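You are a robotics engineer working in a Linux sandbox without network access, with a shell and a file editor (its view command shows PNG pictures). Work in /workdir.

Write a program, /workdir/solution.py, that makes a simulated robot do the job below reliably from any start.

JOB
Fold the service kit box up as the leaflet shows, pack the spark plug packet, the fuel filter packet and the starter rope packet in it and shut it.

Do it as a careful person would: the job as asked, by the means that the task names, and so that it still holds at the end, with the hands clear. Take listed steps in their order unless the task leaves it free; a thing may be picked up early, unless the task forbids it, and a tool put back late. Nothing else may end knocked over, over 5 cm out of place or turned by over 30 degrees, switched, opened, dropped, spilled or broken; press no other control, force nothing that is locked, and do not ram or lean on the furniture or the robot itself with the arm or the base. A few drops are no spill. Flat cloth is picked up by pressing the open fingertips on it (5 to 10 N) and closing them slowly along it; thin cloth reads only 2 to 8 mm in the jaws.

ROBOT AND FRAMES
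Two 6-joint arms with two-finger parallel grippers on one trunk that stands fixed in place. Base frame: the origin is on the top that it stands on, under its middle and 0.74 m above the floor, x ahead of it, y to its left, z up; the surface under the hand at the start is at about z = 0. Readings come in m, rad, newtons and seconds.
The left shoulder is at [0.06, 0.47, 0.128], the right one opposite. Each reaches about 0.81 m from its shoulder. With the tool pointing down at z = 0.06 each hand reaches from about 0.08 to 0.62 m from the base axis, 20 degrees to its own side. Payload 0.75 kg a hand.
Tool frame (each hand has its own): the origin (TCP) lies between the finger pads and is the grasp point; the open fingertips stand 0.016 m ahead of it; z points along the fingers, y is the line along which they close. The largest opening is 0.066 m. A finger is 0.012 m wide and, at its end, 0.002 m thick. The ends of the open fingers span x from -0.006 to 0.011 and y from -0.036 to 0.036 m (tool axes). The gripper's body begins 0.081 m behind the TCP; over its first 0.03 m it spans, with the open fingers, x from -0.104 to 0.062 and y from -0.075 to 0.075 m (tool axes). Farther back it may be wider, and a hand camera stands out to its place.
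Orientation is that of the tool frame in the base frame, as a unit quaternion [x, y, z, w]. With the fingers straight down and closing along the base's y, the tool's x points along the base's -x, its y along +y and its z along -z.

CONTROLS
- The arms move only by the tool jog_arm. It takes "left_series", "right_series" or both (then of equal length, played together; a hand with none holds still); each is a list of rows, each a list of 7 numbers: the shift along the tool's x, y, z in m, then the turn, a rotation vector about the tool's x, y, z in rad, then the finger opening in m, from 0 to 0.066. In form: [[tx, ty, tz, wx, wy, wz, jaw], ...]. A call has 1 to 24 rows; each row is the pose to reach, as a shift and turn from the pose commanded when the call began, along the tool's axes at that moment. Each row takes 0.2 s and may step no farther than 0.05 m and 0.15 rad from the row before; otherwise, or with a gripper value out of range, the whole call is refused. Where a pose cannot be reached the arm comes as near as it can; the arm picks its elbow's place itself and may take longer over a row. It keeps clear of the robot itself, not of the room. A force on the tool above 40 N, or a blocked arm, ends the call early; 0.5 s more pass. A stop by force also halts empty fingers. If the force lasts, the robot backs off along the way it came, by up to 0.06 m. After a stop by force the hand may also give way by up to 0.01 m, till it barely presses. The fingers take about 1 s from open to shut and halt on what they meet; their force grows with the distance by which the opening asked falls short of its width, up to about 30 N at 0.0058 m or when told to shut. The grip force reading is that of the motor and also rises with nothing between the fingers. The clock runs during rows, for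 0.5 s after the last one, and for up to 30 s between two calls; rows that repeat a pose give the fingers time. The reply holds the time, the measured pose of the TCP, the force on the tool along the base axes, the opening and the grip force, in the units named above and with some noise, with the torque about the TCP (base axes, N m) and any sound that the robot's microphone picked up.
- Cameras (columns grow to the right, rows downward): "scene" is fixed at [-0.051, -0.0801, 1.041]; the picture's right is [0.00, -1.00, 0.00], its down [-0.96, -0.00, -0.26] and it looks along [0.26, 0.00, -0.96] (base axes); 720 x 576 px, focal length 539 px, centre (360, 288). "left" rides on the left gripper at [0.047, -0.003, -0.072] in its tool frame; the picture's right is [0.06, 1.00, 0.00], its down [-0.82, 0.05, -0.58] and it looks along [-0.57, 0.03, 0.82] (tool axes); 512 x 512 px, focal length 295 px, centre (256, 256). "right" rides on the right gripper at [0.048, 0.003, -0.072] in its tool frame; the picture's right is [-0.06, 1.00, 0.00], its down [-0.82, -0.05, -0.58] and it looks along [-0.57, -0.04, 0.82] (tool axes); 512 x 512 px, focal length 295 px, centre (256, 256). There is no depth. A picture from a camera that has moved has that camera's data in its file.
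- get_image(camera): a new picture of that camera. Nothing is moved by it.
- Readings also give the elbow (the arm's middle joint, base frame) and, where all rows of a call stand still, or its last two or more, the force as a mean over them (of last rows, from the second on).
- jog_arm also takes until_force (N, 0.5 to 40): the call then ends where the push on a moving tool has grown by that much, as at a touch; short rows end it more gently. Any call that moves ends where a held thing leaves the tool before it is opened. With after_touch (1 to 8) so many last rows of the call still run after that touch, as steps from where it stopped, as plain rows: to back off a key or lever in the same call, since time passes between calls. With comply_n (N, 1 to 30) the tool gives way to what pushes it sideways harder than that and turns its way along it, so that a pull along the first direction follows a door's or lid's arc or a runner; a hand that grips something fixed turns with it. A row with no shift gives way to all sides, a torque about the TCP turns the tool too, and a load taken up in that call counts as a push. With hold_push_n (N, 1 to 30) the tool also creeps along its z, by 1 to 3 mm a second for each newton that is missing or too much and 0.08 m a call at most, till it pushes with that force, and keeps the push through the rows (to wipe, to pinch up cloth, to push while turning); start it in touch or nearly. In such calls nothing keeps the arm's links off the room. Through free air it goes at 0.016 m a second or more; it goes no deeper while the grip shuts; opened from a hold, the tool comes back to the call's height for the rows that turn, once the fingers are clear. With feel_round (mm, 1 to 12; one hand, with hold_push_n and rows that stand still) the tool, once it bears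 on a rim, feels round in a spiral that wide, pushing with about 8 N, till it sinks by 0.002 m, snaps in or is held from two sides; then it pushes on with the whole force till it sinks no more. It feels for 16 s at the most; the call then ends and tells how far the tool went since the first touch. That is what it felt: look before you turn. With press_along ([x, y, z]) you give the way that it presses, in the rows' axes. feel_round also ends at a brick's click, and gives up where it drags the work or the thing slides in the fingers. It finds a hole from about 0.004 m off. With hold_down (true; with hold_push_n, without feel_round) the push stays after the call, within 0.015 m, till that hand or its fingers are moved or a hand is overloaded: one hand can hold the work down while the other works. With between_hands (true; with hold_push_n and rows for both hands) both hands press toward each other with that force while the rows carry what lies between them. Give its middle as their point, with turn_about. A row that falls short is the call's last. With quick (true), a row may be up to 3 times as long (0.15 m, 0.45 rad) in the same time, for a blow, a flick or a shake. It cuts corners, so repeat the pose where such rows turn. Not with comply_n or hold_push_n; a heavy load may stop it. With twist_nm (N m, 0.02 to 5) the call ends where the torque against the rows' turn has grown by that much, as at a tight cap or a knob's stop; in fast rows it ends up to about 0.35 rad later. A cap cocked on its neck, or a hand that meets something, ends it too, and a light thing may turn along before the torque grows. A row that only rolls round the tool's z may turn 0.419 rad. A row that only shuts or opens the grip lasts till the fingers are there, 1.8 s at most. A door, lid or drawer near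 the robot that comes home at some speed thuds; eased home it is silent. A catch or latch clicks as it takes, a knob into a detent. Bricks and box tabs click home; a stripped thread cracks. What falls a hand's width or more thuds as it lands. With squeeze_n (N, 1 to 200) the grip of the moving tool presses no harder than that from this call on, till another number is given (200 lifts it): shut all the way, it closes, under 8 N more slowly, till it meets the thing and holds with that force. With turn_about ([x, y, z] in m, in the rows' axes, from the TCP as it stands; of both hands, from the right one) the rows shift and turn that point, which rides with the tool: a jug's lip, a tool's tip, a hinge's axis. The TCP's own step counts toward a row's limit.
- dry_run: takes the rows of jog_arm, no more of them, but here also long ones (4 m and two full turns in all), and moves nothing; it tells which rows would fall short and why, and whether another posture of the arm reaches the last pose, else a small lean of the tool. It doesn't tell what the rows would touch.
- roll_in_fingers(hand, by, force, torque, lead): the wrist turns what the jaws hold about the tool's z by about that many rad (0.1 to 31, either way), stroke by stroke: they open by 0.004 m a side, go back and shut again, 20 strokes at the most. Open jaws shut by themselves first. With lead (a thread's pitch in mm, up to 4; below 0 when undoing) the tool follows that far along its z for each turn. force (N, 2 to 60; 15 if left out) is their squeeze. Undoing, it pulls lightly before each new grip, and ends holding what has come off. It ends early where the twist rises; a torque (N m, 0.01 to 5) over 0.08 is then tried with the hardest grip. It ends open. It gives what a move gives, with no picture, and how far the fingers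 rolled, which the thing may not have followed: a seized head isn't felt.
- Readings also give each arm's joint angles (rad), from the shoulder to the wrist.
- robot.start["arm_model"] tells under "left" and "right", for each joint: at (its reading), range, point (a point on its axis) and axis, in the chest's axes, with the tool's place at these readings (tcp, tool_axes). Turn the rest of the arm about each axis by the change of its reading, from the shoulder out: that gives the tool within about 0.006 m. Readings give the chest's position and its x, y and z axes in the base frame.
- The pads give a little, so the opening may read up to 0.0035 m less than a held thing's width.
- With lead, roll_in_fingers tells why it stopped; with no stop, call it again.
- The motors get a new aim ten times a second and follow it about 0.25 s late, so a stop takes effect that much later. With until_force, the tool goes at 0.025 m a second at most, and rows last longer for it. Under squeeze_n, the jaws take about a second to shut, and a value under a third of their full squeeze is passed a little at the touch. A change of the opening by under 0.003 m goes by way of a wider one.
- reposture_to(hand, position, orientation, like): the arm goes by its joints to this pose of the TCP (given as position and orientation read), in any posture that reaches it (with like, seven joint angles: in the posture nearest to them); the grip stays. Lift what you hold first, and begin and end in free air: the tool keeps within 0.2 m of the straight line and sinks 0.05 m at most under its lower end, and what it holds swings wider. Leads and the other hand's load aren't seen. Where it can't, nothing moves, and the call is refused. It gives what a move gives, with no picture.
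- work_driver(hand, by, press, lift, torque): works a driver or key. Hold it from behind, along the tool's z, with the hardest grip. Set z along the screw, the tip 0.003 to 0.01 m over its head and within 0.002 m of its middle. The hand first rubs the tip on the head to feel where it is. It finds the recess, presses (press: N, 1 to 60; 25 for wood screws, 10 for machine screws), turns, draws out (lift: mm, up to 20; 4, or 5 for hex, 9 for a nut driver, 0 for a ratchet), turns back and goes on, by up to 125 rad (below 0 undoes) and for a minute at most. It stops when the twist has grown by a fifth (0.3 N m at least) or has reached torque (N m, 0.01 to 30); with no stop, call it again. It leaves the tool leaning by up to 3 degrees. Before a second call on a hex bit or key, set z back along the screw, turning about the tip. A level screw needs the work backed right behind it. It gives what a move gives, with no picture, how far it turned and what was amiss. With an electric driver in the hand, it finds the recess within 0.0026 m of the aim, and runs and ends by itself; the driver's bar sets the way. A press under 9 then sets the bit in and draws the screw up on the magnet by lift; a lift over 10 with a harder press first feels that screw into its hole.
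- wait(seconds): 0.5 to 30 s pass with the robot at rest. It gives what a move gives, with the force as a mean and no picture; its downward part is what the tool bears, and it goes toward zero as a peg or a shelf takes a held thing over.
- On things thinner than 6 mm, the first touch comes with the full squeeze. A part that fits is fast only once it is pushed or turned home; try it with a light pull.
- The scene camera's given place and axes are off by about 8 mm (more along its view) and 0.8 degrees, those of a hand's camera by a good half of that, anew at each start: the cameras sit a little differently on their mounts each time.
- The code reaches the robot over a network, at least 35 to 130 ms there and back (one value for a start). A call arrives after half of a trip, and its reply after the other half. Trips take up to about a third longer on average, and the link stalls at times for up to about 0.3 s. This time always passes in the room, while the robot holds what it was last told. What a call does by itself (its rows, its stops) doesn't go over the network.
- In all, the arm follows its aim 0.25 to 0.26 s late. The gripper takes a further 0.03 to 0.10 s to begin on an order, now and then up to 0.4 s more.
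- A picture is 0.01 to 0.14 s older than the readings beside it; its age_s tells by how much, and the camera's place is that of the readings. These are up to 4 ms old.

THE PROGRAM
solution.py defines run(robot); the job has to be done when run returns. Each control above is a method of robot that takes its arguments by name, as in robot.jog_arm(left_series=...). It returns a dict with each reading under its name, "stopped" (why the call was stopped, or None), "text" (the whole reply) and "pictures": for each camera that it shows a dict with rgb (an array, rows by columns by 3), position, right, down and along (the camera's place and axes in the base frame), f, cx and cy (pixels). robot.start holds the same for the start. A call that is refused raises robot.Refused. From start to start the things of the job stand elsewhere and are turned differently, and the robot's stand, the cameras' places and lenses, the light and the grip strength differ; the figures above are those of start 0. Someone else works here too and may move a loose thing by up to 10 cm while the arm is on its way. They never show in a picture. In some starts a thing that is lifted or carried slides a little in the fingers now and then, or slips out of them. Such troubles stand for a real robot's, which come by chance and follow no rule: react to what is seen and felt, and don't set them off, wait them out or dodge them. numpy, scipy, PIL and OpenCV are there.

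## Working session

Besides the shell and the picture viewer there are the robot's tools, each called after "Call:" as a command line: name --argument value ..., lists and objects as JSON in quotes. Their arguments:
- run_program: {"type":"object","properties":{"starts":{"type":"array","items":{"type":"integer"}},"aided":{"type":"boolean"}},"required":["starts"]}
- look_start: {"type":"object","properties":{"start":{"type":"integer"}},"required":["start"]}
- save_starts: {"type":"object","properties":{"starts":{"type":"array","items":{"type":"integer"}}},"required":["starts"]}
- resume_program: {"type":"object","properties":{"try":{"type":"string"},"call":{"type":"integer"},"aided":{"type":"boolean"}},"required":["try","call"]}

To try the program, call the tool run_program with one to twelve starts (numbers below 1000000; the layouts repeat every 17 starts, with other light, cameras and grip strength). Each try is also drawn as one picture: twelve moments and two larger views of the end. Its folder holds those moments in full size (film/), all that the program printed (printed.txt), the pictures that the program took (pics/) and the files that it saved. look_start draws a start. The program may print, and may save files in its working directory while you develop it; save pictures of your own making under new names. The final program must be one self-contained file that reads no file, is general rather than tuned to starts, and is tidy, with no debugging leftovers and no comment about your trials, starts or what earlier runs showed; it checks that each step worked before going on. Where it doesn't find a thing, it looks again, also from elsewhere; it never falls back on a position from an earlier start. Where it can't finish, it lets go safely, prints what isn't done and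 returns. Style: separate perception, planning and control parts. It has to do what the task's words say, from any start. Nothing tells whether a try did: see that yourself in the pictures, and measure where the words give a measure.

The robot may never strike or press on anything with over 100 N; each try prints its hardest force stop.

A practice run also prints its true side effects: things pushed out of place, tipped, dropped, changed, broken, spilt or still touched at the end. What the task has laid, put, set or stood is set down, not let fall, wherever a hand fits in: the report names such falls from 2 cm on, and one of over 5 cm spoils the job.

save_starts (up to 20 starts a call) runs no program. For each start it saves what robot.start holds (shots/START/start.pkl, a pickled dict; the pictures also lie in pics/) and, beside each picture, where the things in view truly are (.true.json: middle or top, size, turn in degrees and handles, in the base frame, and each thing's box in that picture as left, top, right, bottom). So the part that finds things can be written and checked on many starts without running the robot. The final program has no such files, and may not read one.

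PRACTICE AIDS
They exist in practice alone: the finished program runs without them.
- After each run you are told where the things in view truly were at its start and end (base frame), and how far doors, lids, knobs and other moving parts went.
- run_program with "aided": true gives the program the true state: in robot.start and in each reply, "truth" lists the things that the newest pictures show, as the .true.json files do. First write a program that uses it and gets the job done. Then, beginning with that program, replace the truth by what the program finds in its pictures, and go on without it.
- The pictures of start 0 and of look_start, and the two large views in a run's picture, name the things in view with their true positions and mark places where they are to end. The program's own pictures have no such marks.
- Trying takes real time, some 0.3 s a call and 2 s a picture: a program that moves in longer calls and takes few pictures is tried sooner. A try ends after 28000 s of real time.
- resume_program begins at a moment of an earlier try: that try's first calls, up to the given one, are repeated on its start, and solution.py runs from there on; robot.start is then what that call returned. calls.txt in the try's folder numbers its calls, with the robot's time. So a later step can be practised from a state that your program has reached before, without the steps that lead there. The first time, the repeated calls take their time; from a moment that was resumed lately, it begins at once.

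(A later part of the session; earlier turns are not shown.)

```bash
cd /workdir; cat src/60_job.py
```

```text
# ======================================================================================
# Control: moving about and looking
# ======================================================================================


class Mover:
    """Moves the hands about the room."""

    def __init__(self, robot):
        self.estimator, self.room = Estimator(), Room()
        self.servo, self.planner = Servo(robot, self.estimator), Planner(self.room, self.estimator)
        self.held = None            # the hand that presses the carton down, and its pose on the carton
        self.packed = {}            # the packets in the carton, placed in its frame

    @property
    def carton(self):
        return self.estimator.carton

    @property
    def place(self):
        return table_place(self.carton)

    @property
    def angles(self):
        return self.estimator.angles

    def holding(self, hand):
        return bool(self.held) and self.held[0] == hand

    def obstacles(self, arms=()):
        """Balls for the carton, what is in it, and these arms."""
        return np.vstack([carton_balls(self.angles, table=self.carton)] + [packet_balls(packet, self.carton) for packet in self.packed.values()]
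                         + [arm_balls(hand, self.servo.joints(hand), self.servo.arms[hand].jaw) for hand in arms])

    def go(self, hand, point, load=0.0, may_park=True):
        """Take a hand through free air to a waypoint; the other hand makes room if it has to."""
        def way():
            return self.planner.transit(hand, self.servo.joints(hand), goal, (self.servo.arms[hand].jaw, point.jaw), self.obstacles([other]), load)

        goal, other = solve_joints(hand, point.pose), OTHER[hand]
        self.servo.synchronise(hand)
        may_park = may_park and not self.holding(other)
        if may_park and gap_between(arm_balls(hand, goal, JAW_OPEN), arm_balls(other, self.servo.joints(other), JAW_OPEN)) < 0.04:
            self.park(other)
        rows = way()
        if rows is None and may_park:
            self.park(other)
            rows = way()
        if rows is None:
            raise NoWay("the %s hand has no free way" % hand)
        self.servo.follow({hand: [(q, point.jaw, NO_FORCE) for q in rows]}, free=not load)
        if np.linalg.norm((self.servo.tool(hand) - point.pose)[:3, 3]) > 0.012:
            self.servo.guess_command(hand)
            self.servo.synchronise(hand)
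            self.servo.move(hand, [point])

    def park(self, hand):
        if self.holding(hand):
            self.let_go()
        if np.abs(self.servo.tool(hand) - Planner.PARKED[hand]).max() > 0.08:
            self.go(hand, Waypoint(Planner.PARKED[hand], JAW_OPEN), may_park=False)

    def play(self, hand, waypoints, step=0.01, **options):
        """Follow waypoints given in the carton's frame."""
        braced = self.holding(OTHER[hand]) and options.get("onward", False)
        self.servo.move(hand, placed(self.carton, waypoints), step, 0.14, braced=braced, **options)

    def let_go(self):
        if self.held:
            hand, self.held = self.held[0], None
            here = self.servo.tool(hand)
            self.servo.move(hand, [(here, None), (raised(here, 0.004), None), (withdrawn(raised(here, 0.004), HOVER), None)], 0.012)

    def back_off(self, hand):
        """Ease the fingers open and draw them out of whatever they are at."""
        self.servo.carrying, jaw = False, min(self.servo.arms[hand].jaw + 0.014, JAW_OPEN)
        for distance, height in ((0.0, 0.0), (0.03, 0.005), (0.0, 0.045)):
            with contextlib.suppress(Trouble):
                self.servo.move(hand, [(withdrawn(raised(self.servo.tool(hand), height), distance), jaw)], 0.01, squeeze_n=200)


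class Observer(Mover):
    """Keeps the estimates of the carton and the other things true to the pictures."""

    SURVEY = [(0.16, 0.34), (0.16, 0.08), (0.42, 0.46), (0.42, 0.16), (0.62, 0.2), (0.32, -0.1), (0.62, 0.45), (0.2, -0.3), (0.1, 0.12)]

    def __init__(self, robot):
        super().__init__(robot)
        self.views = {camera: self.servo.view(camera, picture) for camera, picture in robot.start["pictures"].items()}
        self.calibrated = False
        self.unknown = {}           # the panels whose folds are yet to be measured, and their ranges

    def see(self, camera):
        self.views[camera] = self.servo.view(camera)
        return self.views[camera]

    def look(self, camera):
        """Refine the carton's estimate by a new picture; tells whether the picture bears it out."""
        fit = self.estimator.fit_carton(self.see(camera), self.unknown)
        if fit.good:
            self.estimator.accept(fit)
        self.note_packets(self.views[camera])
        return fit.good

    def look_at(self, point, distance, tried, hands=HANDS, panels=()):
        """Point a free hand's camera at point, otherwise than from the poses tried, and so that the folds of these panels
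        show well; gives that hand."""
        options = []
        for hand, stretch in itertools.product(hands, (1, 1.5)):
            if self.holding(hand):
                continue
            poses, costs = self.planner.viewpoints(hand, point, distance * stretch, self.obstacles(self.held[:1] if self.held else ()))
            costs = costs + stretch + 0.25 * np.abs(solve_joints(hand, poses) - self.servo.joints(hand)).max(-1)
            for before in tried:
                costs += 2.5 * np.exp(-((poses - before) ** 2).sum((1, 2)) / 1.5)
            options += [(costs[k] - sum(np.log(self.estimator.sensitivity(self.views[hand], poses[k], name) + 100) for name in panels)
                         / max(len(panels), 1), hand, poses[k]) for k in np.argsort(costs)[:30]]
        for _, hand, T in sorted(options, key=lambda option: option[0])[:4]:
            with contextlib.suppress(NoWay):
                self.go(hand, Waypoint(T, JAW_OPEN))
                tried.append(T)
                return hand
        if not self.held:
            raise Trouble("no hand can look there")
        self.let_go()
        return self.look_at(point, distance, tried, hands, panels)

    # ---- the carton ----

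    def find_carton(self, spread=(0.13, 0.13, 50 * DEG)):
        """Seek the carton round about its last place, first from afar."""
        place, tried = self.place, []
        for attempt in range(6):
            view = self.see(self.look_at(np.r_[place[:2], 0], 0.2, tried) if attempt else "scene")
            fit = self.estimator.fit_carton(view, self.unknown)
            if fit.share < 0.85 or not fit.good:
                other = seek_carton(self.estimator, view, place - spread, place + spread)
                fit = other if other.matched > 80 and other.matched * other.share > 1.1 * fit.matched * fit.share else fit
            if fit.good:
                self.estimator.accept(fit)
                self.note_packets(view)
                return
        raise Trouble("the carton is nowhere to be seen")

    def measure(self):
        """Find the unknown folds, which may lie anywhere in their ranges, by looking at them from several sides."""
        tried, sightings = [], []
        for attempt in range(7):
            middles = [transform(panel_pose(self.angles, name), lifted(PANELS[name].outline.mean(0), 0.0)) for name in self.unknown]
            view = self.see(self.look_at(transform(self.carton, np.mean(middles, 0)), 0.14, tried, panels=self.unknown))
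            rough = self.estimator.fit_carton(view, self.unknown)
            if rough.matched < 35 or rough.share < 0.35:
                self.estimator.loosen(0.008, 0.06)
                if attempt % 2:
                    with contextlib.suppress(Trouble):
                        self.find_carton()
                continue
            sightings.append((view, self.estimator.carton_eye(view, rough.state)))
            folds, clear = scan_folds(sightings, self.angles, self.unknown)
            self.estimator.expect_folds(folds, 0.06)
            if "inner wall" in folds and is_rolled(folds):
                self.estimator.expect_folds(ROLLED, 0.015)
            elif "inner wall" in folds and fold_of(folds, "inner wall") > 20 * DEG:
                self.estimator.blur_front()
            if len(sightings) >= (2 if clear else 4) and self.estimator.confirm([view for view, _ in sightings], self.unknown):
                self.unknown = {}
                return
        raise Trouble("the pictures do not show how the %s stands" % list(self.unknown)[0])

    # ---- the other things ----

    def note_packets(self, view):
        """Take over from a picture the packets that it shows better than before, or elsewhere; gives what it shows."""
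        found = find_packets(view, self.estimator.eye(view)) if self.calibrated and not self.servo.carrying else {}
        for name, packet in found.items():
            known = self.packet(name)
            if known is None or packet.doubt < ROUGH and (packet.doubt < known.doubt + 0.001
                                                          or np.linalg.norm((packet.place - known.place)[:2]) > 0.02 + 3 * packet.doubt):
                self.put_on_record(name, packet)
        return found

    def packet(self, name):
        """A packet as placed in the base frame, or None."""
        if name in self.packed:
            return self.packed[name]._replace(place=table_place(self.carton @ table_pose(*self.packed[name].place)))
        return self.room.packets.get(name)

    def put_on_record(self, name, packet):
        self.forget(name)
        local = table_place(inverse(self.carton) @ table_pose(*packet.place))
        if abs(local[0]) < HALF_WIDTH and abs(local[1]) < HALF_DEPTH and self.angles["inner wall"] > 60 * DEG:
            self.packed[name] = packet._replace(place=local)
        else:
            self.room.packets[name] = packet

    def forget(self, name):
        self.packed.pop(name, None)
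        self.room.packets.pop(name, None)

    def sight_packet(self, name):
        """Look at a packet from nearby, seeking it all over the table if need be."""
        spots, tried = [np.array(spot) for spot in self.SURVEY], []
        self.note_packets(self.see("scene"))
        for _ in range(len(spots) + 8):
            known = self.packet(name)
            if known is None and not spots:
                break
            with contextlib.suppress(Trouble):
                hand = self.look_at(np.r_[known.place[:2] if known else spots.pop(0), 0.01], 0.12 if known else 0.2, tried if known else [])
                seen = self.note_packets(self.see(hand)).get(name)
                if seen and seen.doubt < 0.008:
                    self.put_on_record(name, seen)
                    return
                if seen:
                    self.put_on_record(name, seen)
                elif known and len(tried) % 2 == 0:
                    self.forget(name)
                    spots.insert(0, known.place[:2])
        raise Trouble("the %s packet is nowhere to be seen" % name)

    # ---- at the start ----

    def get_bearings(self):
        """Find everything, and learn from the flat blank how the arms and cameras are out of true."""
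        views = list(self.views.values())
        for hand in HANDS:
            self.servo.synchronise(hand)
            self.servo.move(hand, [(Planner.PARKED[hand], JAW_OPEN)], 0.035, free=True)
        views.append(self.see("scene"))
        self.room.leaflet = find_leaflet(self.estimator, views)
        self.estimator.place_carton((0.22, -0.08, 0), 0.02, 0.1)
        self.find_carton((0.24, 0.34, np.pi))
        for hand in HANDS:
            views += self._calibrate(hand)
        self.calibrated = True
        self.room.leaflet = find_leaflet(self.estimator, views)
        for spot in self.SURVEY[:4]:
            with contextlib.suppress(Trouble):
                views.append(self.see(self.look_at(np.r_[spot, 0], 0.2, [])))
        trinkets = []
        for view in views[3:]:
            self.note_packets(view)
            trinkets += find_trinkets(view, self.estimator.eye(view))
        for name in PACKETS:
            if self.packet(name) is None:
                self.sight_packet(name)
        for place in trinkets[::-1]:
            if all(np.linalg.norm(place - other) > gap for other, gap in
                   [(self.packet("spark plug").place[:2], 0.06)] + [(other, 0.025) for other in self.room.trinkets]):
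                self.room.trinkets.append(place)

    def _calibrate(self, hand):
        views, tried, mounted = [], [], False
        spots = [transform(self.carton, [x, y, 0]) for x, y in ((-0.07, 0), (0.07, 0), (0, -0.08), (0, 0.13))]
        spots = sorted(spots, key=lambda spot: np.linalg.norm(spot - SHOULDER[hand]))
        for attempt in range(8):
            with contextlib.suppress(Trouble):
                view = self.see(self.look_at(spots[attempt % 2], (0.17, 0.12)[len(views) > 1], tried, [hand]))
                fingers = self.estimator.fit_fingers(view)
                if not mounted and fingers.share > 0.8:
                    self.estimator.accept(fingers)
                    mounted = True
                fit = self.estimator.fit_carton(view)
                if fit.good and fit.share > 0.7:
                    self.estimator.accept(fit)
                    views.append(view)
                else:
                    self.find_carton()
            if mounted and len(views) >= 4:
                break
        self.park(hand)
        if len(views) < 2:
            raise Trouble("the %s camera does not show the carton" % hand)
        return views


# ======================================================================================
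# Control: the job
# ======================================================================================


class Worker(Observer):
    """Does single steps on the carton and the packets."""

    def hover(self, hand, point):
        """Take a hand to a waypoint over the carton, and see that the carton is still there."""
        before = self.place
        self.go(hand, placed(self.carton, [point])[0])
        self.estimator.loosen(0.002, 0.015, 0.01)
        sure = self.look(hand)
        if not sure:
            self.find_carton()
        if Planner.effort(Planner.moves(before, self.place)) > 0.018:
            raise Moved("the carton has moved")
        if not sure:
            self.go(hand, placed(self.carton, [point])[0])

    def miss(self, hand, point):
        """How far the tool is from a waypoint, along the carton's axes."""
        return transform(inverse(self.carton) @ self.servo.tool(hand), TIP) - transform(point.pose, TIP)

    @contextlib.contextmanager
    def touching(self, hand):
        try:
            yield
        except Trouble:
            self.back_off(hand)
            raise

    # ---- holding the carton down ----

    def press(self, hand, point):
        """Touch down lightly, then press from the height that was felt; gives the waypoint at that height."""
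        self.play(hand, [Waypoint(raised(point.pose, 0.007), point.jaw), Waypoint(point.pose, point.jaw),
< truncated lines 315-344 >
..."
        try:
            with self.touching(stance.hand):
                getattr(self, "_" + step.kind)(stance.hand, stance.stroke.legs)
            self.servo.overloads = 0
            self.estimator.expect_folds({name: angle for name, angle in step.shapes[-1].items() if angle != step.shapes[0][name]}, 0.06)
        finally:
            self.estimator.loosen(0.005, 0.04, 0.03)
            self.unknown = scans_after(step)

    def _lift(self, hand, legs):
        self.play(hand, legs["hover"] + legs["reach"][:1])
        self.play(hand, legs["reach"][1:], 0.003, onward=True)
        way = unit(legs["reach"][-1].force * [1, 1, 0])
        felt = way * np.clip(way @ self.miss(hand, legs["reach"][-1]), -0.005, 0.005)
        self.servo.shift_aim(hand, self.carton[:3, :3] @ felt)
        self.play(hand, placed(pose(felt), legs["work"]), onward=True)
        self.play(hand, legs["leave"], onward=True)

    def _fold(self, hand, legs):
        self.play(hand, legs["reach"])
        self.play(hand, legs["work"], 0.006, onward=True)
        self.play(hand, legs["back"] + legs["leave"], onward=True)

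    def _pinch(self, hand, legs):
        self.play(hand, legs["reach"])
        if np.linalg.norm(self.miss(hand, legs["reach"][-1])) > 0.009:
            raise Trouble("the fingers did not get round the card")
        self.servo.grip(hand, 0.0, squeeze_n=12 if self.held else 200)
        self.play(hand, legs["work"])
        self.play(hand, legs["back"], onward=True)
        self.play(hand, legs["leave"], squeeze_n=200)

    def _roll(self, hand, legs):
        self.play(hand, legs["reach"])
        self.play(hand, legs["work"], 0.004, onward=True)
        self.servo.grip(hand, 0.0)
        here = inverse(self.carton) @ self.servo.tool(hand)
        for _ in range(3):
            with contextlib.suppress(Overload):
                self.play(hand, [point._replace(pose=here) for point in legs["tuck"]], onward=True)
            if self.servo.arms[hand].jaw < 0.0105:
                break
            self.play(hand, [Waypoint(here, self.servo.arms[hand].jaw + 0.003)] * 3, onward=True)
            self.servo.grip(hand, 0.0)
        self.play(hand, [point._replace(pose=here) for point in legs["seat"]], onward=True)
        self.play(hand, legs["leave"], onward=True)

    def _latch(self, hand, legs):
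        self.play(hand, legs["reach"], 0.008)
        self.play(hand, legs["work"], onward=True)
        self.play(hand, legs["leave"], onward=True)

    def _shut(self, hand, legs):
        self.play(hand, legs["reach"])
        self.play(hand, legs["work"], onward=True)
        self.play(hand, legs["tuck"], 0.005, onward=True)
        if not self.sink(hand, legs["enter"], (5, 8, 11), 0.0015):
            raise Trouble("the flap has come down on the front wall")
        self.let_go()
        self._press_home(hand, legs)

    def _press_home(self, hand, legs):
        self.sink(hand, legs["home"], (7, 10, 13, 16, 19), 0.001)
        self.play(hand, legs["leave"], onward=True)

    def sink(self, hand, waypoints, pushes, tolerance):
        """Follow the waypoints, then push down harder and harder; tells whether the tool gets as low as the last of them."""
        last = waypoints[-1]
        self.play(hand, waypoints, 0.005, onward=True)
        for push in pushes:
            if self.miss(hand, last)[2] > tolerance:
                self.play(hand, [last._replace(force=-push * EZ)] * 2, onward=True)
        return self.miss(hand, last)[2] <= tolerance

    # ---- sliding the carton ----

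    def slide(self, goal):
        """Slide the carton to the planner's place number goal, in legs with a look after each."""
        self.let_go()
        left = []
        while len(left) < 3 or left[-1] < left[-3] - 0.01:
            here = self.place
            route = self.planner.route(self.angles, here, goal)
            efforts = np.r_[0, np.cumsum(self.planner.effort(np.diff(route, axis=0)))]
            left.append(efforts[-1])
            if efforts[-1] < 0.016:
                return
            room = self.planner.carton_clearance(self.angles, route[efforts < 0.2]).min()
            hand, handle, count = self.planner.slide_grip(self.angles, route[efforts < np.interp(room, [0.01, 0.05], [0.11, 0.22])])
            if hand is None:
                raise Trouble("no hand can slide the carton")
            self.park(OTHER[hand])
            with contextlib.suppress(Moved):
                self.hover(hand, handle.hover)
                try:
                    with self.touching(hand):
                        self._drag(hand, handle, route[:count] + np.outer(np.linspace(1, 0, count), Planner.moves(here, self.place)))
                finally:
                    if not self.look(hand):
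                        self.find_carton()
        raise Trouble("the carton does not slide as it should")

    def _drag(self, hand, handle, route):
        grip = handle.grip
        if handle.pinch:
            self.play(hand, [grip])
            self.servo.grip(hand, 0.0)
            carried = Waypoint(raised(grip.pose, 0.002), 0.0)
        else:
            carried = self.press(hand, grip)
        try:
            self.servo.move(hand, [placed(T, [carried])[0] for T in table_pose(*route.T)], 0.014, 0.1, onward=True)
        finally:
            self.estimator.place_carton(table_place(self.servo.tool(hand) @ inverse(grip.pose)), 0.008, 0.06)
        self.play(hand, [Waypoint(grip.pose, grip.jaw), handle.hover], 0.012)

    # ---- carrying packets ----

    def carry(self, name, goals, costs):
        """Take a packet to one of the goals (poses), or part of the way there."""
        self.let_go()
        if self.packet(name) is None or self.packet(name).doubt > 0.02:
            self.sight_packet(name)
        for _ in range(5):
            packet = self.packet(name)
            self.forget(name)
            plan = self.planner.carry(packet, goals, costs, self.obstacles())
            self.put_on_record(name, packet)
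            if plan is None:
                raise Trouble("no hand can carry the %s packet" % name)
            hand, grasp, width, goal = plan
            self.park(OTHER[hand])
            self.go(hand, Waypoint(withdrawn(table_pose(*packet.place) @ grasp, 0.07), JAW_OPEN))
            seen = self.note_packets(self.see(hand)).get(name)
            if not seen or seen.doubt > 0.008:
                self.sight_packet(name)
                if np.linalg.norm((self.packet(name).place - packet.place)[:2]) > 0.004:
                    continue
                seen = self.packet(name)
                self.go(hand, Waypoint(withdrawn(table_pose(*packet.place) @ grasp, 0.07), JAW_OPEN))
            turn = wrap(2 * (seen.place[2] - packet.place[2])) / 2
            self.put_on_record(name, seen)
            if np.linalg.norm((seen.place - packet.place)[:2]) < 0.015 and abs(turn) < 12 * DEG and seen.size == packet.size:
                start = raised(table_pose(*seen.place[:2], packet.place[2] + turn), CARD * (name in self.packed))
                return self._transfer(name, hand, start @ grasp, goal @ grasp, width, packet._replace(place=table_place(goal), doubt=0.01))
        raise Trouble("the %s packet does not lie still" % name)

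    def _transfer(self, name, hand, start, goal, width, arrived):
        arm, (wide, narrow) = self.servo.arms[hand], (min(width + extra, JAW_OPEN) for extra in (0.02, 0.008))
        self.forget(name)
        with self.touching(hand):
            self.servo.move(hand, [(withdrawn(start, 0.035), wide), (withdrawn(start, 0.008), wide), (start, wide)], 0.009)
            self.servo.grip(hand, 0.0, squeeze_n=18)
            if abs(arm.jaw - width - 0.001) > 0.007:
                raise Trouble("the fingers have missed the %s packet" % name)
            self.servo.carrying = True
            for target in (goal, goal, start, start):       # what cannot be taken there is put back
                down = self._set_down(hand, target, arrived.size[0] / 2 - 0.01)
                if arm.jaw < width - 0.008:
                    raise Trouble("the %s packet has slipped out" % name)
                if down:
                    break
            self.servo.carrying, here = False, self.servo.tool(hand)
            self.servo.move(hand, [(here, narrow)] * 3 + [(raised(here, 0.07), narrow), (raised(here, 0.08), JAW_OPEN)], 0.012, squeeze_n=200)
        self.put_on_record(name, arrived._replace(place=table_place(target @ inverse(goal) @ table_pose(*arrived.place))))
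        seen = self.note_packets(self.see(hand)).get(name)
        if not seen or seen.doubt > 0.008:
            self.sight_packet(name)

    def _set_down(self, hand, target, load):
        """Take what the hand holds to the tool pose target, and feel it touch down; tells whether that worked."""
        def over(T):
            near = gap_between(balls_of(T[None, :3, 3], 0.06), self.obstacles()) < 0
            return raised(T, max(target[2, 3] + (0.07 if near else 0.03) - T[2, 3], 0))

        try:
            self.servo.move(hand, [(over(self.servo.tool(hand)), 0.0)], 0.012)
            self.go(hand, Waypoint(over(target), 0.0), load)
            self.servo.move(hand, [(raised(target, 0.012), 0.0)], 0.01)
            self.servo.move(hand, [(target, 0.0), (target, 0.0, -4 * EZ), (target, 0.0, -4 * EZ)], 0.004, onward=True)
        except Trouble:
            return False
        return self.servo.tool(hand)[2, 3] - target[2, 3] < 0.012


class Job(Worker):
    """Decides from what is seen which step is due, till the box is shut."""

    ASIDE = 0.37        # beyond this y, a packet is out of the way of the folding
    PARKING = table_pose(*np.array(list(itertools.product((0.33, 0.42, 0.5), (0.44, 0.53), np.arange(12) * np.pi / 6))).T)

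    def __init__(self, robot):
        super().__init__(robot)
        self.tries, self.shunned, self.done = Counter(), [], False
        self.postures = {}          # for each move, the hands and postures with which it has been tried

    @property
    def latched(self):
        return self.servo.clicks >= 2

    def work(self):
        self.get_bearings()
        troubles = 0
        while not self.done:
            try:
                self.next_step()
            except Trouble as trouble:
                troubles += 1
                print("Trying again, as %s." % trouble)
                if troubles > 30:
                    raise
                self.let_go()

    def attempt(self, what, limit):
        self.tries[what] += 1
        if self.tries[what] > limit:
            raise Stuck("%s has been tried too often" % what[1])

    def next_step(self):
        if self.unknown:
            return self.measure()
        moves = [] if self.packed else next_moves(self.angles, self.tries, self.latched)
        astray = [name for name in PACKETS if name not in self.packed and (self.packet(name) is None or self.packet(name).place[1] < self.ASIDE)]
        unpacked = [name for name in PACKETS if name not in self.packed or not in_carton(self.packed[name])]
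        if lid_slope(self.angles) < 4 * DEG:
            self.done = True
        elif moves and astray:
            name = min(astray, key=lambda name: self.tries["aside", name])
            self.attempt(("aside", name), 8)
            self.carry(name, self.PARKING, 0.5 * np.linalg.norm(self.PARKING[:, :2, 3] - [0.33, 0.44], axis=1))
        elif moves:
            self.fold(moves)
        elif unpacked:
            self.attempt(("pack", unpacked[0]), 8)
            self.estimator.loosen(0.002, 0.015)
            self.find_carton()
            goals, costs = slots(unpacked[0])
            self.carry(unpacked[0], self.carton @ goals, costs)
        else:
            self.fold([(shut_step, "lid")])

    def fold(self, moves):
        """Make the move that goes best from here, or slide the carton to where some do."""
        options = [(Choices(maker(self.angles, name), self.postures.get((maker, name), ())), (maker, name)) for maker, name in moves]
        arrived = self.shunned and Planner.effort(Planner.moves(self.shunned[-1], self.place)) < 0.03
        stances = [self.planner.stance(choices, self.carton, self.held) for choices, _ in options]
        stance, (choices, move) = max(zip(stances, options), key=lambda pair: pair[0].score + 0.3 * (pair[1][1][0] is fold_step))
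        if stance.score > (0.2 if arrived else 0.4):
            self.postures.setdefault(move, []).append((stance.hand, stance.posture))
            self.take_stance(stance)
            self.attempt(move, 14 if move[0] is lift_step else 7)
            self.shunned = self.shunned[-1:]
            self.perform(choices.step, stance)
            return
        self.attempt(("slide", "sliding the carton"), 24)
        self.let_go()
        for enough in (0.4, 0.2):
            goal = self.planner.best_place(self.angles, self.place, self.agenda(options), self.shunned + [self.place], enough)
            if goal is not None:
                self.shunned.append(self.planner.places[goal])
                return self.slide(goal)
        self.shunned.append(self.place)
        raise Trouble("no place suits the next step")

    def agenda(self, options):
        """The groups of tasks that are due, as far ahead as is worth planning for."""
        angles, tries, latched = self.angles, Counter(self.tries), self.latched
        for _ in range(3):
            tasks = [[choices] + ([Choices(fold_step(choices.step.shapes[-1], name))] if maker is lift_step else [])
                     for choices, (maker, name) in options]
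            yield tasks
            before, kind = angles, options[0][0].step.kind
            tries.update(move for _, move in options)
            for task in tasks:
                angles = {**angles, **{name: angle for name, angle in task[-1].step.shapes[-1].items() if angle != before[name]}}
            if options[0][0].step.panel == "lid":
                return
            latched = latched or kind == "latch"
            options = [(Choices(maker(angles, name)), (maker, name)) for maker, name in next_moves(angles, tries, latched) or [(shut_step, "lid")]]

    def clear_away(self):
        with contextlib.suppress(Trouble):
            self.let_go()
        for hand in HANDS + HANDS:
            with contextlib.suppress(Trouble):
                self.park(hand)

    def undone(self):
        folding = not self.packed and next_moves(self.angles, self.tries, self.latched)
        return ", ".join(["folding the box up"] * bool(folding) + ["packing the %s packet" % name for name in PACKETS if name not in self.packed]
                         + ["shutting the box"] * (not self.done))


def run(robot):
    job = Job(robot)
    try:
        job.work()
    except (Trouble, Stuck) as trouble:
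        print("Giving up, as %s." % trouble)
    job.clear_away()
    print("Not done: %s." % job.undone() if job.undone() else "The box is folded, packed and shut.")
```

```bash
cd /workdir; sed -n 312,350p src/60_job.py; cat src/30_strokes.py | head -250
```

```text
    def press(self, hand, point):
        """Touch down lightly, then press from the height that was felt; gives the waypoint at that height."""
        self.play(hand, [Waypoint(raised(point.pose, 0.007), point.jaw), Waypoint(point.pose, point.jaw),
                         Waypoint(point.pose, point.jaw, -5 * EZ)], 0.006)
        felt = self.miss(hand, point)[2]
        if abs(felt) > 0.006:
            raise Trouble("the %s hand did not come down on the card" % hand)
        point = point._replace(pose=raised(point.pose, felt))
        self.play(hand, [point._replace(force=-5 * EZ), point], onward=True)
        return point

    def hold(self, hand, T):
        self.hover(hand, Waypoint(raised(T, HOVER), 0.045))
        with self.touching(hand):
            self.play(hand, [Waypoint(raised(T, 0.014), 0.0)], free=True)
            self.press(hand, Waypoint(T, 0.0, bracing(NO_FORCE)))
        self.held = hand, T

    # ---- strokes ----

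    def take_stance(self, stance):
        hand = stance.hand
        if stance.hold is None:
            self.let_go()
            self.park(OTHER[hand])
        elif not (self.holding(OTHER[hand]) and np.allclose(self.held[1], stance.hold) and self.servo.arms[OTHER[hand]].exact):
            self.let_go()
            self.park(hand)
            self.hold(OTHER[hand], stance.hold)
        self.hover(hand, stance.stroke.legs["hover"][0])

    def perform(self, step, stance):
        """Play the stroke; what has come of it is then unknown."""
        try:
            with self.touching(stance.hand):
                getattr(self, "_" + step.kind)(stance.hand, stance.stroke.legs)
            self.servo.overloads = 0
            self.estimator.expect_folds({name: angle for name, angle in step.shapes[-1].items() if angle != step.shapes[0][name]}, 0.06)
        finally:
# ======================================================================================
# Planning: strokes, the tool paths that fold the carton (all in the carton's frame)
# ======================================================================================

Stroke = namedtuple("Stroke", "legs cost")       # legs: {name: waypoints}, in the order of play
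Hold = namedtuple("Hold", "pose cost margin")     # how the other hand presses the carton down meanwhile, with shut fingers
# holds: none if the carton need not be held; shapes: the fold angles on the way, last the angles at rest
Step = namedtuple("Step", "kind panel strokes holds shapes touched")

TILTS = ((0, 0), (18, 0.1), (-18, 0.1), (33, 0.25), (-33, 0.25))      # sideways tilt of the tool in degrees, and its cost
SKEWS = ((0, 0), (14, 0.3), (-14, 0.3), (28, 0.6), (-28, 0.6))        # the same for the turn of the jaws from square to a packet
FRONT = ("front wall", "wall top", "inner wall")
SIDES = {"left": -1, "right": 1}


def placed(T, waypoints):
    return [Waypoint(T @ point.pose, point.jaw, T[:3, :3] @ point.force) for point in waypoints]


def leaning(inward, lean, roll, tilt):
    """Tool axes that close along inward, lean back from it and tilt to the side; roll says which finger is inside."""
    return tool_axes(rotation(inward * tilt) @ (inward * np.sin(lean) - EZ * np.cos(lean)), roll * inward)


def tip_drop(axes):
    """How far the lowest corner of a fingertip lies under the middle of its inner edge."""
    return 0.005 * abs(axes[2, 0]) + 0.002 * abs(axes[2, 1])


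def front_angles(wall, rolled):
    """Fold angles from those, in degrees, of the front wall and of the two creases above it together."""
    return {"front wall": wall * DEG, **folded("inner wall", rolled * DEG)}


def at_rest(angles, folds):
    return {**angles, **{name: max(angles[name], rest_after(fold)) for name, fold in folds.items()}}


def folding_force(shape, crease, rest, point):
    """The least force at point that keeps a crease from springing back from its fold in shape to rest."""
    T = panel_pose(shape, crease)
    lever = np.cross(T[:3, :3] @ HINGE_AXES[crease], point - transform(T, PANELS[crease].hinge))
    ears = np.interp(shape[crease], [132 * DEG, 150 * DEG], [0, 0.2]) * crease.endswith("side")      # they bear on the floor
    return lever * (crease_moment(crease, shape[crease], rest) + ears) / (lever @ lever)


def lift_stroke(name, hinge, length, end, push, roll):
    """Lift a panel off the table by friction: the outer fingertip is pushed against its edge and rises."""
    out, jaw = PANELS[name].outward, 0.062
    axes = leaning(-out, 5 * DEG, roll, 0)

    def at(radius, angle=0.0, height=0.0, push=0.0, down=0.0):
        spoke = out * np.cos(angle) + EZ * np.sin(angle)
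        point = hinge * [1, 1, 0] + radius * spoke + (height + tip_drop(axes)) * EZ
        force = np.cross(HINGE_AXES[name], spoke) * crease_moment(name, angle, 0) / length - push * spoke - down * EZ
        return Waypoint(tool_at(point, axes, fingertip(-roll, jaw)), jaw, force)

    clear, touching, rises = length + 0.004, length - 0.001, np.r_[0.0008, 0.002, 0.0033, np.arange(0.005, end * length, 0.002)]
    return {"hover": [at(length + 0.012, height=0.035)._replace(jaw=JAW_OPEN)],
            "reach": [at(length + 0.008, height=0.006), at(clear), at(clear, down=4), at(clear, push=4, down=3),
                      at(touching, push=5, down=4), at(touching, push=8, down=3)],
            "work": [at(touching, push=push, down=3)] + [at(touching, rise / length, push=push) for rise in rises],
            "leave": [at(length + 0.014, 0.8 * end), at(length + 0.014, 0.8 * end, 0.03)]}


def behind(angles, folds, name, edge, depth, lean):
    """Where a leaning fingertip is that bears on a panel's outer face, that deep below the point edge."""
    overhang = max(0.0, np.pi / 2 - lean - sum(folds.values()))
    point = edge - depth * (PANELS[name].outward * np.cos(overhang) + EZ * np.sin(overhang))
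    point = transform(panel_pose({**angles, **folds}, name), point)
    return np.r_[point[:2], max(point[2], 0.003)]


def fold_stroke(angles, crease, panel, edge, schedule, lean, roll, tilt):
    """Fold a crease with the outer finger behind a lifted panel, a little below the point edge, through the folds in schedule."""
    out, axes, depth, narrow = PANELS[panel].outward, leaning(-PANELS[panel].outward, lean, roll, tilt), 0.011, 0.03

    def at(point, jaw, force=NO_FORCE):
        return Waypoint(tool_at(point + (tip_drop(axes) - 0.001) * EZ, axes, fingertip(-roll, jaw)), jaw, force)

    tips = [behind(angles, folds, panel, edge, depth, lean) for folds in schedule]
    sums = np.array([sum(folds.values()) for folds in schedule])
    first = behind(angles, {part: angles[part] for part in schedule[0]}, panel, edge, depth, lean)
    clear = np.r_[first[:2], max(tips[-1][2] + 0.03, 0.075)]
    return {"hover": [at(first + 0.02 * out + 0.045 * EZ, JAW_OPEN)],
            "reach": [at(first + 0.016 * out + 0.004 * EZ, JAW_OPEN), at(first + 0.004 * out, JAW_OPEN)],
            "work": [at(tip, np.interp(total, [50 * DEG, 100 * DEG], [JAW_OPEN, narrow]), folding_force({**angles, **folds}, crease, angles[crease], tip))
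                     for tip, total, folds in zip(tips, sums, schedule)],
            "back": [at(tips[k], narrow) for k in range(len(sums))[::-2] if 0.56 * sums[-1] < sums[k] <= sums[k:].min()],
            "leave": [at(clear, 0.04), at(clear + 0.01 * out + 0.02 * EZ, JAW_OPEN)]}


def ear_stroke(angles, name, roll, tilt):
    """Pinch an ear from above, turn it about its crease well past square, and let it spring back."""
    ear, side = PANELS[name], PANELS[name].parent
    up = PANELS[side].outward
    grasp = ear.hinge * [0, 1, 1] + up * (HALF_WIDTH + 0.028) + 0.046 * ear.outward

    def at(side_angle, ear_angle, jaw, back=0.0):
        T = panel_pose({**angles, side: side_angle, name: ear_angle}, name)
        axes = tool_axes(rotation(EZ * tilt) @ -up, roll * EZ)
        return Waypoint(T @ tool_at(grasp + back * up, axes), jaw)

    start, stand, square, end = angles[name], angles[side], 90 * DEG, (172 if angles["inner wall"] > 60 * DEG else 165) * DEG
    return {"hover": [at(stand, start, JAW_OPEN, 0.05)],
            "reach": [at(stand, start, 0.04)],
            "work": [at(np.interp(k, [0, 4], [stand, square]), e, 0.0) for k, e in enumerate(np.linspace(start, end, 14))],
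            "back": [at(square, e, 0.0) for e in np.linspace(end, 95 * DEG, 6)[1:]],
            "leave": [at(square, 90 * DEG, 0.025), at(square, 90 * DEG, 0.025, 0.05)]}


def raise_stroke(angles, wing, end, first_slant, roll):
    """Pinch a wing and swing the lid and the back wall up by it. The wing may pivot between the pads;
    the slant is that of the tool towards the flap."""
    grasp = np.array([PANELS[wing].outward[0] * (WING_HINGE + 0.027), 0.167, CARD / 2])

    def at(wall, slant, jaw, back=0.0):
        lid = panel_pose({**angles, "back wall": wall}, "lid")
        axes = tool_axes(-EZ * np.cos(slant) - EY * np.sin(slant), roll * EX)
        point = transform(crease_turn(wing, angles[wing]), grasp)
        return Waypoint(lid @ pose(point - back * axes[:, 2], axes), jaw)

    start, rest, last_slant = angles["back wall"], rest_after(end) + 6 * DEG, 43 * DEG
    walls = np.linspace(start, end, 13)
    slants = np.minimum(first_slant + walls - start, last_slant)
    freed = np.interp(rest, walls, slants)
    return {"hover": [at(start, first_slant, JAW_OPEN, 0.06)],
            "reach": [at(start, first_slant, 0.03, 0.03), at(start, first_slant, 0.03)],
            "work": [at(wall, slant, 0.0) for wall, slant in zip(walls, slants)],
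            "back": [at(wall, slant, 0.0) for wall, slant in zip(walls[::-1], slants[::-1]) if wall > rest] + [at(rest, freed, 0.0)],
            "leave": [at(rest, freed, 0.02), at(rest, freed, 0.02, 0.06)]}


def bend_stroke(angles, name, tip, end, down, lead, roll, tilt):
    """Pinch a raised panel from its free edge, with the fingertips at tip, and turn it about its crease till the folds are as in end.
    The table takes up the crease's moment if the hand bears down so hard. The tool comes in turned by lead, and its closing
    does that much of the fold."""
    axes = tool_axes(rotation(EZ * tilt) @ -PANELS[name].outward, roll * EZ)

    def at(folds, jaw, back=0.0, down=0.0):
        return Waypoint(panel_pose({**angles, **folds}, name) @ withdrawn(tool_at(tip, axes), back), jaw, -down * EZ)

    def between(a, b, t):
        return {part: a[part] + t * (b[part] - a[part]) for part in end}

    start, freed = {**angles, name: angles[name] + lead}, {**angles, name: rest_after(end[name]) + 15 * DEG}
    return {"hover": [at(start, JAW_OPEN, 0.07)],
            "reach": [at(start, JAW_OPEN, 0.03), at(start, JAW_OPEN)],
            "work": [at(between(start, end, t), 0.0, down=down * min(4 * t, 1)) for t in np.linspace(0, 1, 12)],
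            "back": [at(between(end, freed, t), 0.0, down=down * (1 - t)) for t in np.linspace(0, 1, 5)[1:]],
            "leave": [at(freed, 0.05), at(freed, 0.05, 0.07)]}


def roll_stroke(angles, x, roll, tilt):
    """Roll the inner wall over with the inner fingertip while the outer one backs the front wall, and pinch it home."""
    def at(wall, rolled, lean, forward=0, down=0, away=0.0):
        T = panel_pose({**angles, **front_angles(wall, rolled)}, "inner wall")
        point = transform(T, [x, np.interp(rolled, (110, 155), (-0.1476, -0.155)), -away])
        jaw = max(point[1] + HALF_DEPTH + CARD / 2, 0.04 * (rolled < 110), 0.008) / np.cos(lean * DEG)
        return Waypoint(tool_at(point, leaning(EY, lean * DEG, roll, tilt), fingertip(roll, jaw)), jaw - 0.002, np.array([0, forward, -down]))

    def backing(wall, push=0, away=0.0):
        T = panel_pose({**angles, "front wall": wall * DEG}, "front wall")
        axes = leaning(EY, np.clip(93 - wall, 32, 45) * DEG, roll, tilt)
        return Waypoint(tool_at(transform(T, [x, -0.097, -away]), axes, fingertip(-roll, JAW_OPEN)), JAW_OPEN, push * T[:3, 2])

    wall, rolled, shares = angles["front wall"] / DEG, fold_of(angles, "inner wall") / DEG, np.linspace(0, 1, 7)
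    if rolled < 80:
        near = at(wall, rolled, 32, away=0.008)
        rising = [at(wall + t * (87 - wall), rolled + t * (92 - rolled), 32, 2 * np.sin(np.pi * t) + 1.5 * t, 6 * t * t) for t in shares]
    else:      # pressed while it hangs over the ears, the inner wall would only bend them
        near, rising = backing(wall, away=0.01), [backing(wall + t * (87 - wall), 8 * t) for t in shares]
    tabs_down = at(89, 160, 0)
    # The tabs catch on the floor, and get past it only when the pinched wall is drawn upwards.
    # They would spring across their slots, were the wall not pushed down as the fingers ease off.
    return {"hover": [Waypoint(pose([0, -0.02, 0.035]) @ near.pose, JAW_OPEN)],
            "reach": [near],
            "work": rising + [at(*state) for state in ((88, 110, 22, 3, 8 * (rolled < 100)), (88, 125, 13, 4, 9), (88, 140, 6, 3, 8), (89, 155, 0, 2, 6))],
            "tuck": [Waypoint(tabs_down.pose, 0.0, np.array([0, -0.4, 1]) * pull) for pull in (0, 3, 6, 9, 12, 12, 15, 15, 15)],
            "seat": [Waypoint(at(90, 180, 0).pose, jaw / 1000, -10 * EZ) for jaw in (0, 0, 3, 6, 6, 6, 6, 9, 9, 12)],
            "leave": [Waypoint(at(90, 180, 0).pose, 0.03), Waypoint(raised(tabs_down.pose, 0.065), 0.03)]}


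def latch_stroke(x, roll, tilt):
    """Press on top of the rolled front wall till its tabs sink into the slots."""
    axes = leaning(EY, 0, roll, tilt)
    T = tool_at([x, -0.057, RIM + 0.001 + tip_drop(axes)], axes)
    return {"hover": [Waypoint(raised(T, 0.06), JAW_OPEN)],
            "reach": [Waypoint(raised(T, 0.02), 0.0), Waypoint(raised(T, 0.004), 0.0)],
            "work": [Waypoint(T, 0.0, -push * EZ) for push in (0, 6, 12, 17, 22, 26, 26, 26)],
            "leave": [Waypoint(T, 0.0), Waypoint(raised(T, 0.05), 0.04)]}


def shut_stroke(angles, x, roll, tilt):
    """Bring the lid over with the outer finger, tuck the flap in with the inner one, and press the lid down."""
    # The outer fingertip is set so near the ridge that the flap's edge passes freely by the inner one.
    # Squeezing the flap drives the back wall outwards till the wings bear on the ears, so the hand goes that way from the first.
    ridge, back, rest = np.array([x, FLAP_HINGE, -0.002]), 0.026, angles["flap"] / DEG

    def waypoint(point, lean, jaw, force):
        axes = leaning(-EY, lean, roll, tilt)
        return Waypoint(tool_at(point + tip_drop(axes) * EZ, axes, fingertip(-roll, jaw)), jaw, force)

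    def pushing(wall, lid, lean, away=0.0):
        folds = {"back wall": wall * DEG, "lid": lid * DEG}
        point, crease = behind(angles, folds, "lid", ridge, back, lean), "back wall" if wall < 90 else "lid"
        return waypoint(point + away * EY, lean, JAW_OPEN, 0.6 * folding_force({**angles, **folds}, crease, angles[crease], point))

    def straddling(wall, lid, flap, down, slack=-0.006):
        """One fingertip on the lid, and one on the flap, down mm from the ridge; the pads give a little, and slip a little."""
        shape = {**angles, "back wall": wall * DEG, "lid": lid * DEG, "flap": flap * DEG}
        outer = transform(panel_pose(shape, "lid"), ridge - back * EY)
        inner = transform(panel_pose(shape, "flap"), ridge * [1, 1, 0] + down / 1000 * EY)
        span, force = inner - outer, 0.6 * folding_force(shape, "lid", 0.0, outer) + 0.3 * (90 - wall) * EY
        return waypoint(outer, np.arctan2(span[2], -span[1]), min(np.linalg.norm(span) + slack, JAW_OPEN), force)

    wall, lid, lean = angles["back wall"] / DEG, angles["lid"] / DEG, 20 * DEG
    down = waypoint(np.array([x, -0.025, RIM + 0.001]), 0.0, 0.045, NO_FORCE)
    if is_ajar(angles):
        near, work = straddling(wall, lid + 3, rest, 24, 0.016), []
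        tuck = [straddling(wall, lid + t * (64 - lid), rest + t * (110 - rest), 26, -0.006 * t) for t in np.linspace(0, 1, 5)]
    else:
        near, lid = pushing(wall, lid, lean, 0.022), min(lid + 6, 45)
        work = [pushing(a, lid, lean) for a in np.linspace(wall, 91, 7)] + [pushing(91, a, lean) for a in np.linspace(lid, 50, 6)[1:]]
        tuck = [straddling(88 - 4 * min(2 * t, 1), 52 + 7 * t, rest + t * (110 - rest), 26, -0.006 * t) for t in np.linspace(0, 1, 5)]
    return {"hover": [Waypoint(withdrawn(near.pose, 0.09), JAW_OPEN)],
            "reach": [near._replace(force=NO_FORCE)],
            "work": work,
            "tuck": tuck,
            "enter": [straddling(86, 62, 110, 26), straddling(87.5, 67, 110, 25.5), straddling(88, 72, 110, 25), straddling(88, 77, 106, 21)],
            "home": [straddling(88, 80, 98, 14, -0.001), straddling(88, 84, 90, 7, 0.008), down._replace(force=-4 * EZ)],
            "leave": [down, Waypoint(raised(down.pose, 0.02), JAW_OPEN), Waypoint(raised(down.pose, 0.09), JAW_OPEN)]}


def press_stroke(x, roll, tilt):
    """Press down a lid whose flap is tucked in."""
    axes = leaning(EY, 0, roll, tilt)
    T = tool_at([x, -0.025, RIM + 0.001 + tip_drop(axes)], axes)
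    return {"hover": [Waypoint(raised(T, 0.08), JAW_OPEN)],
            "home": [Waypoint(raised(T, 0.04), 0.0), Waypoint(T, 0.0, -4 * EZ)],
            "leave": [Waypoint(T, 0.0), Waypoint(raised(T, 0.08), 0.04)]}


def pointing_down(bearing, lean, quarter_turns):
    return rotation(bearing * DEG * EZ) @ rotation((180 + lean) * DEG * EY) @ rotation(quarter_turns * np.pi / 2 * EZ)


def flat_holds(xs, ys):
    """Ways to press the fingertips on level card, at a grid of points given in mm."""
    holds = []
```

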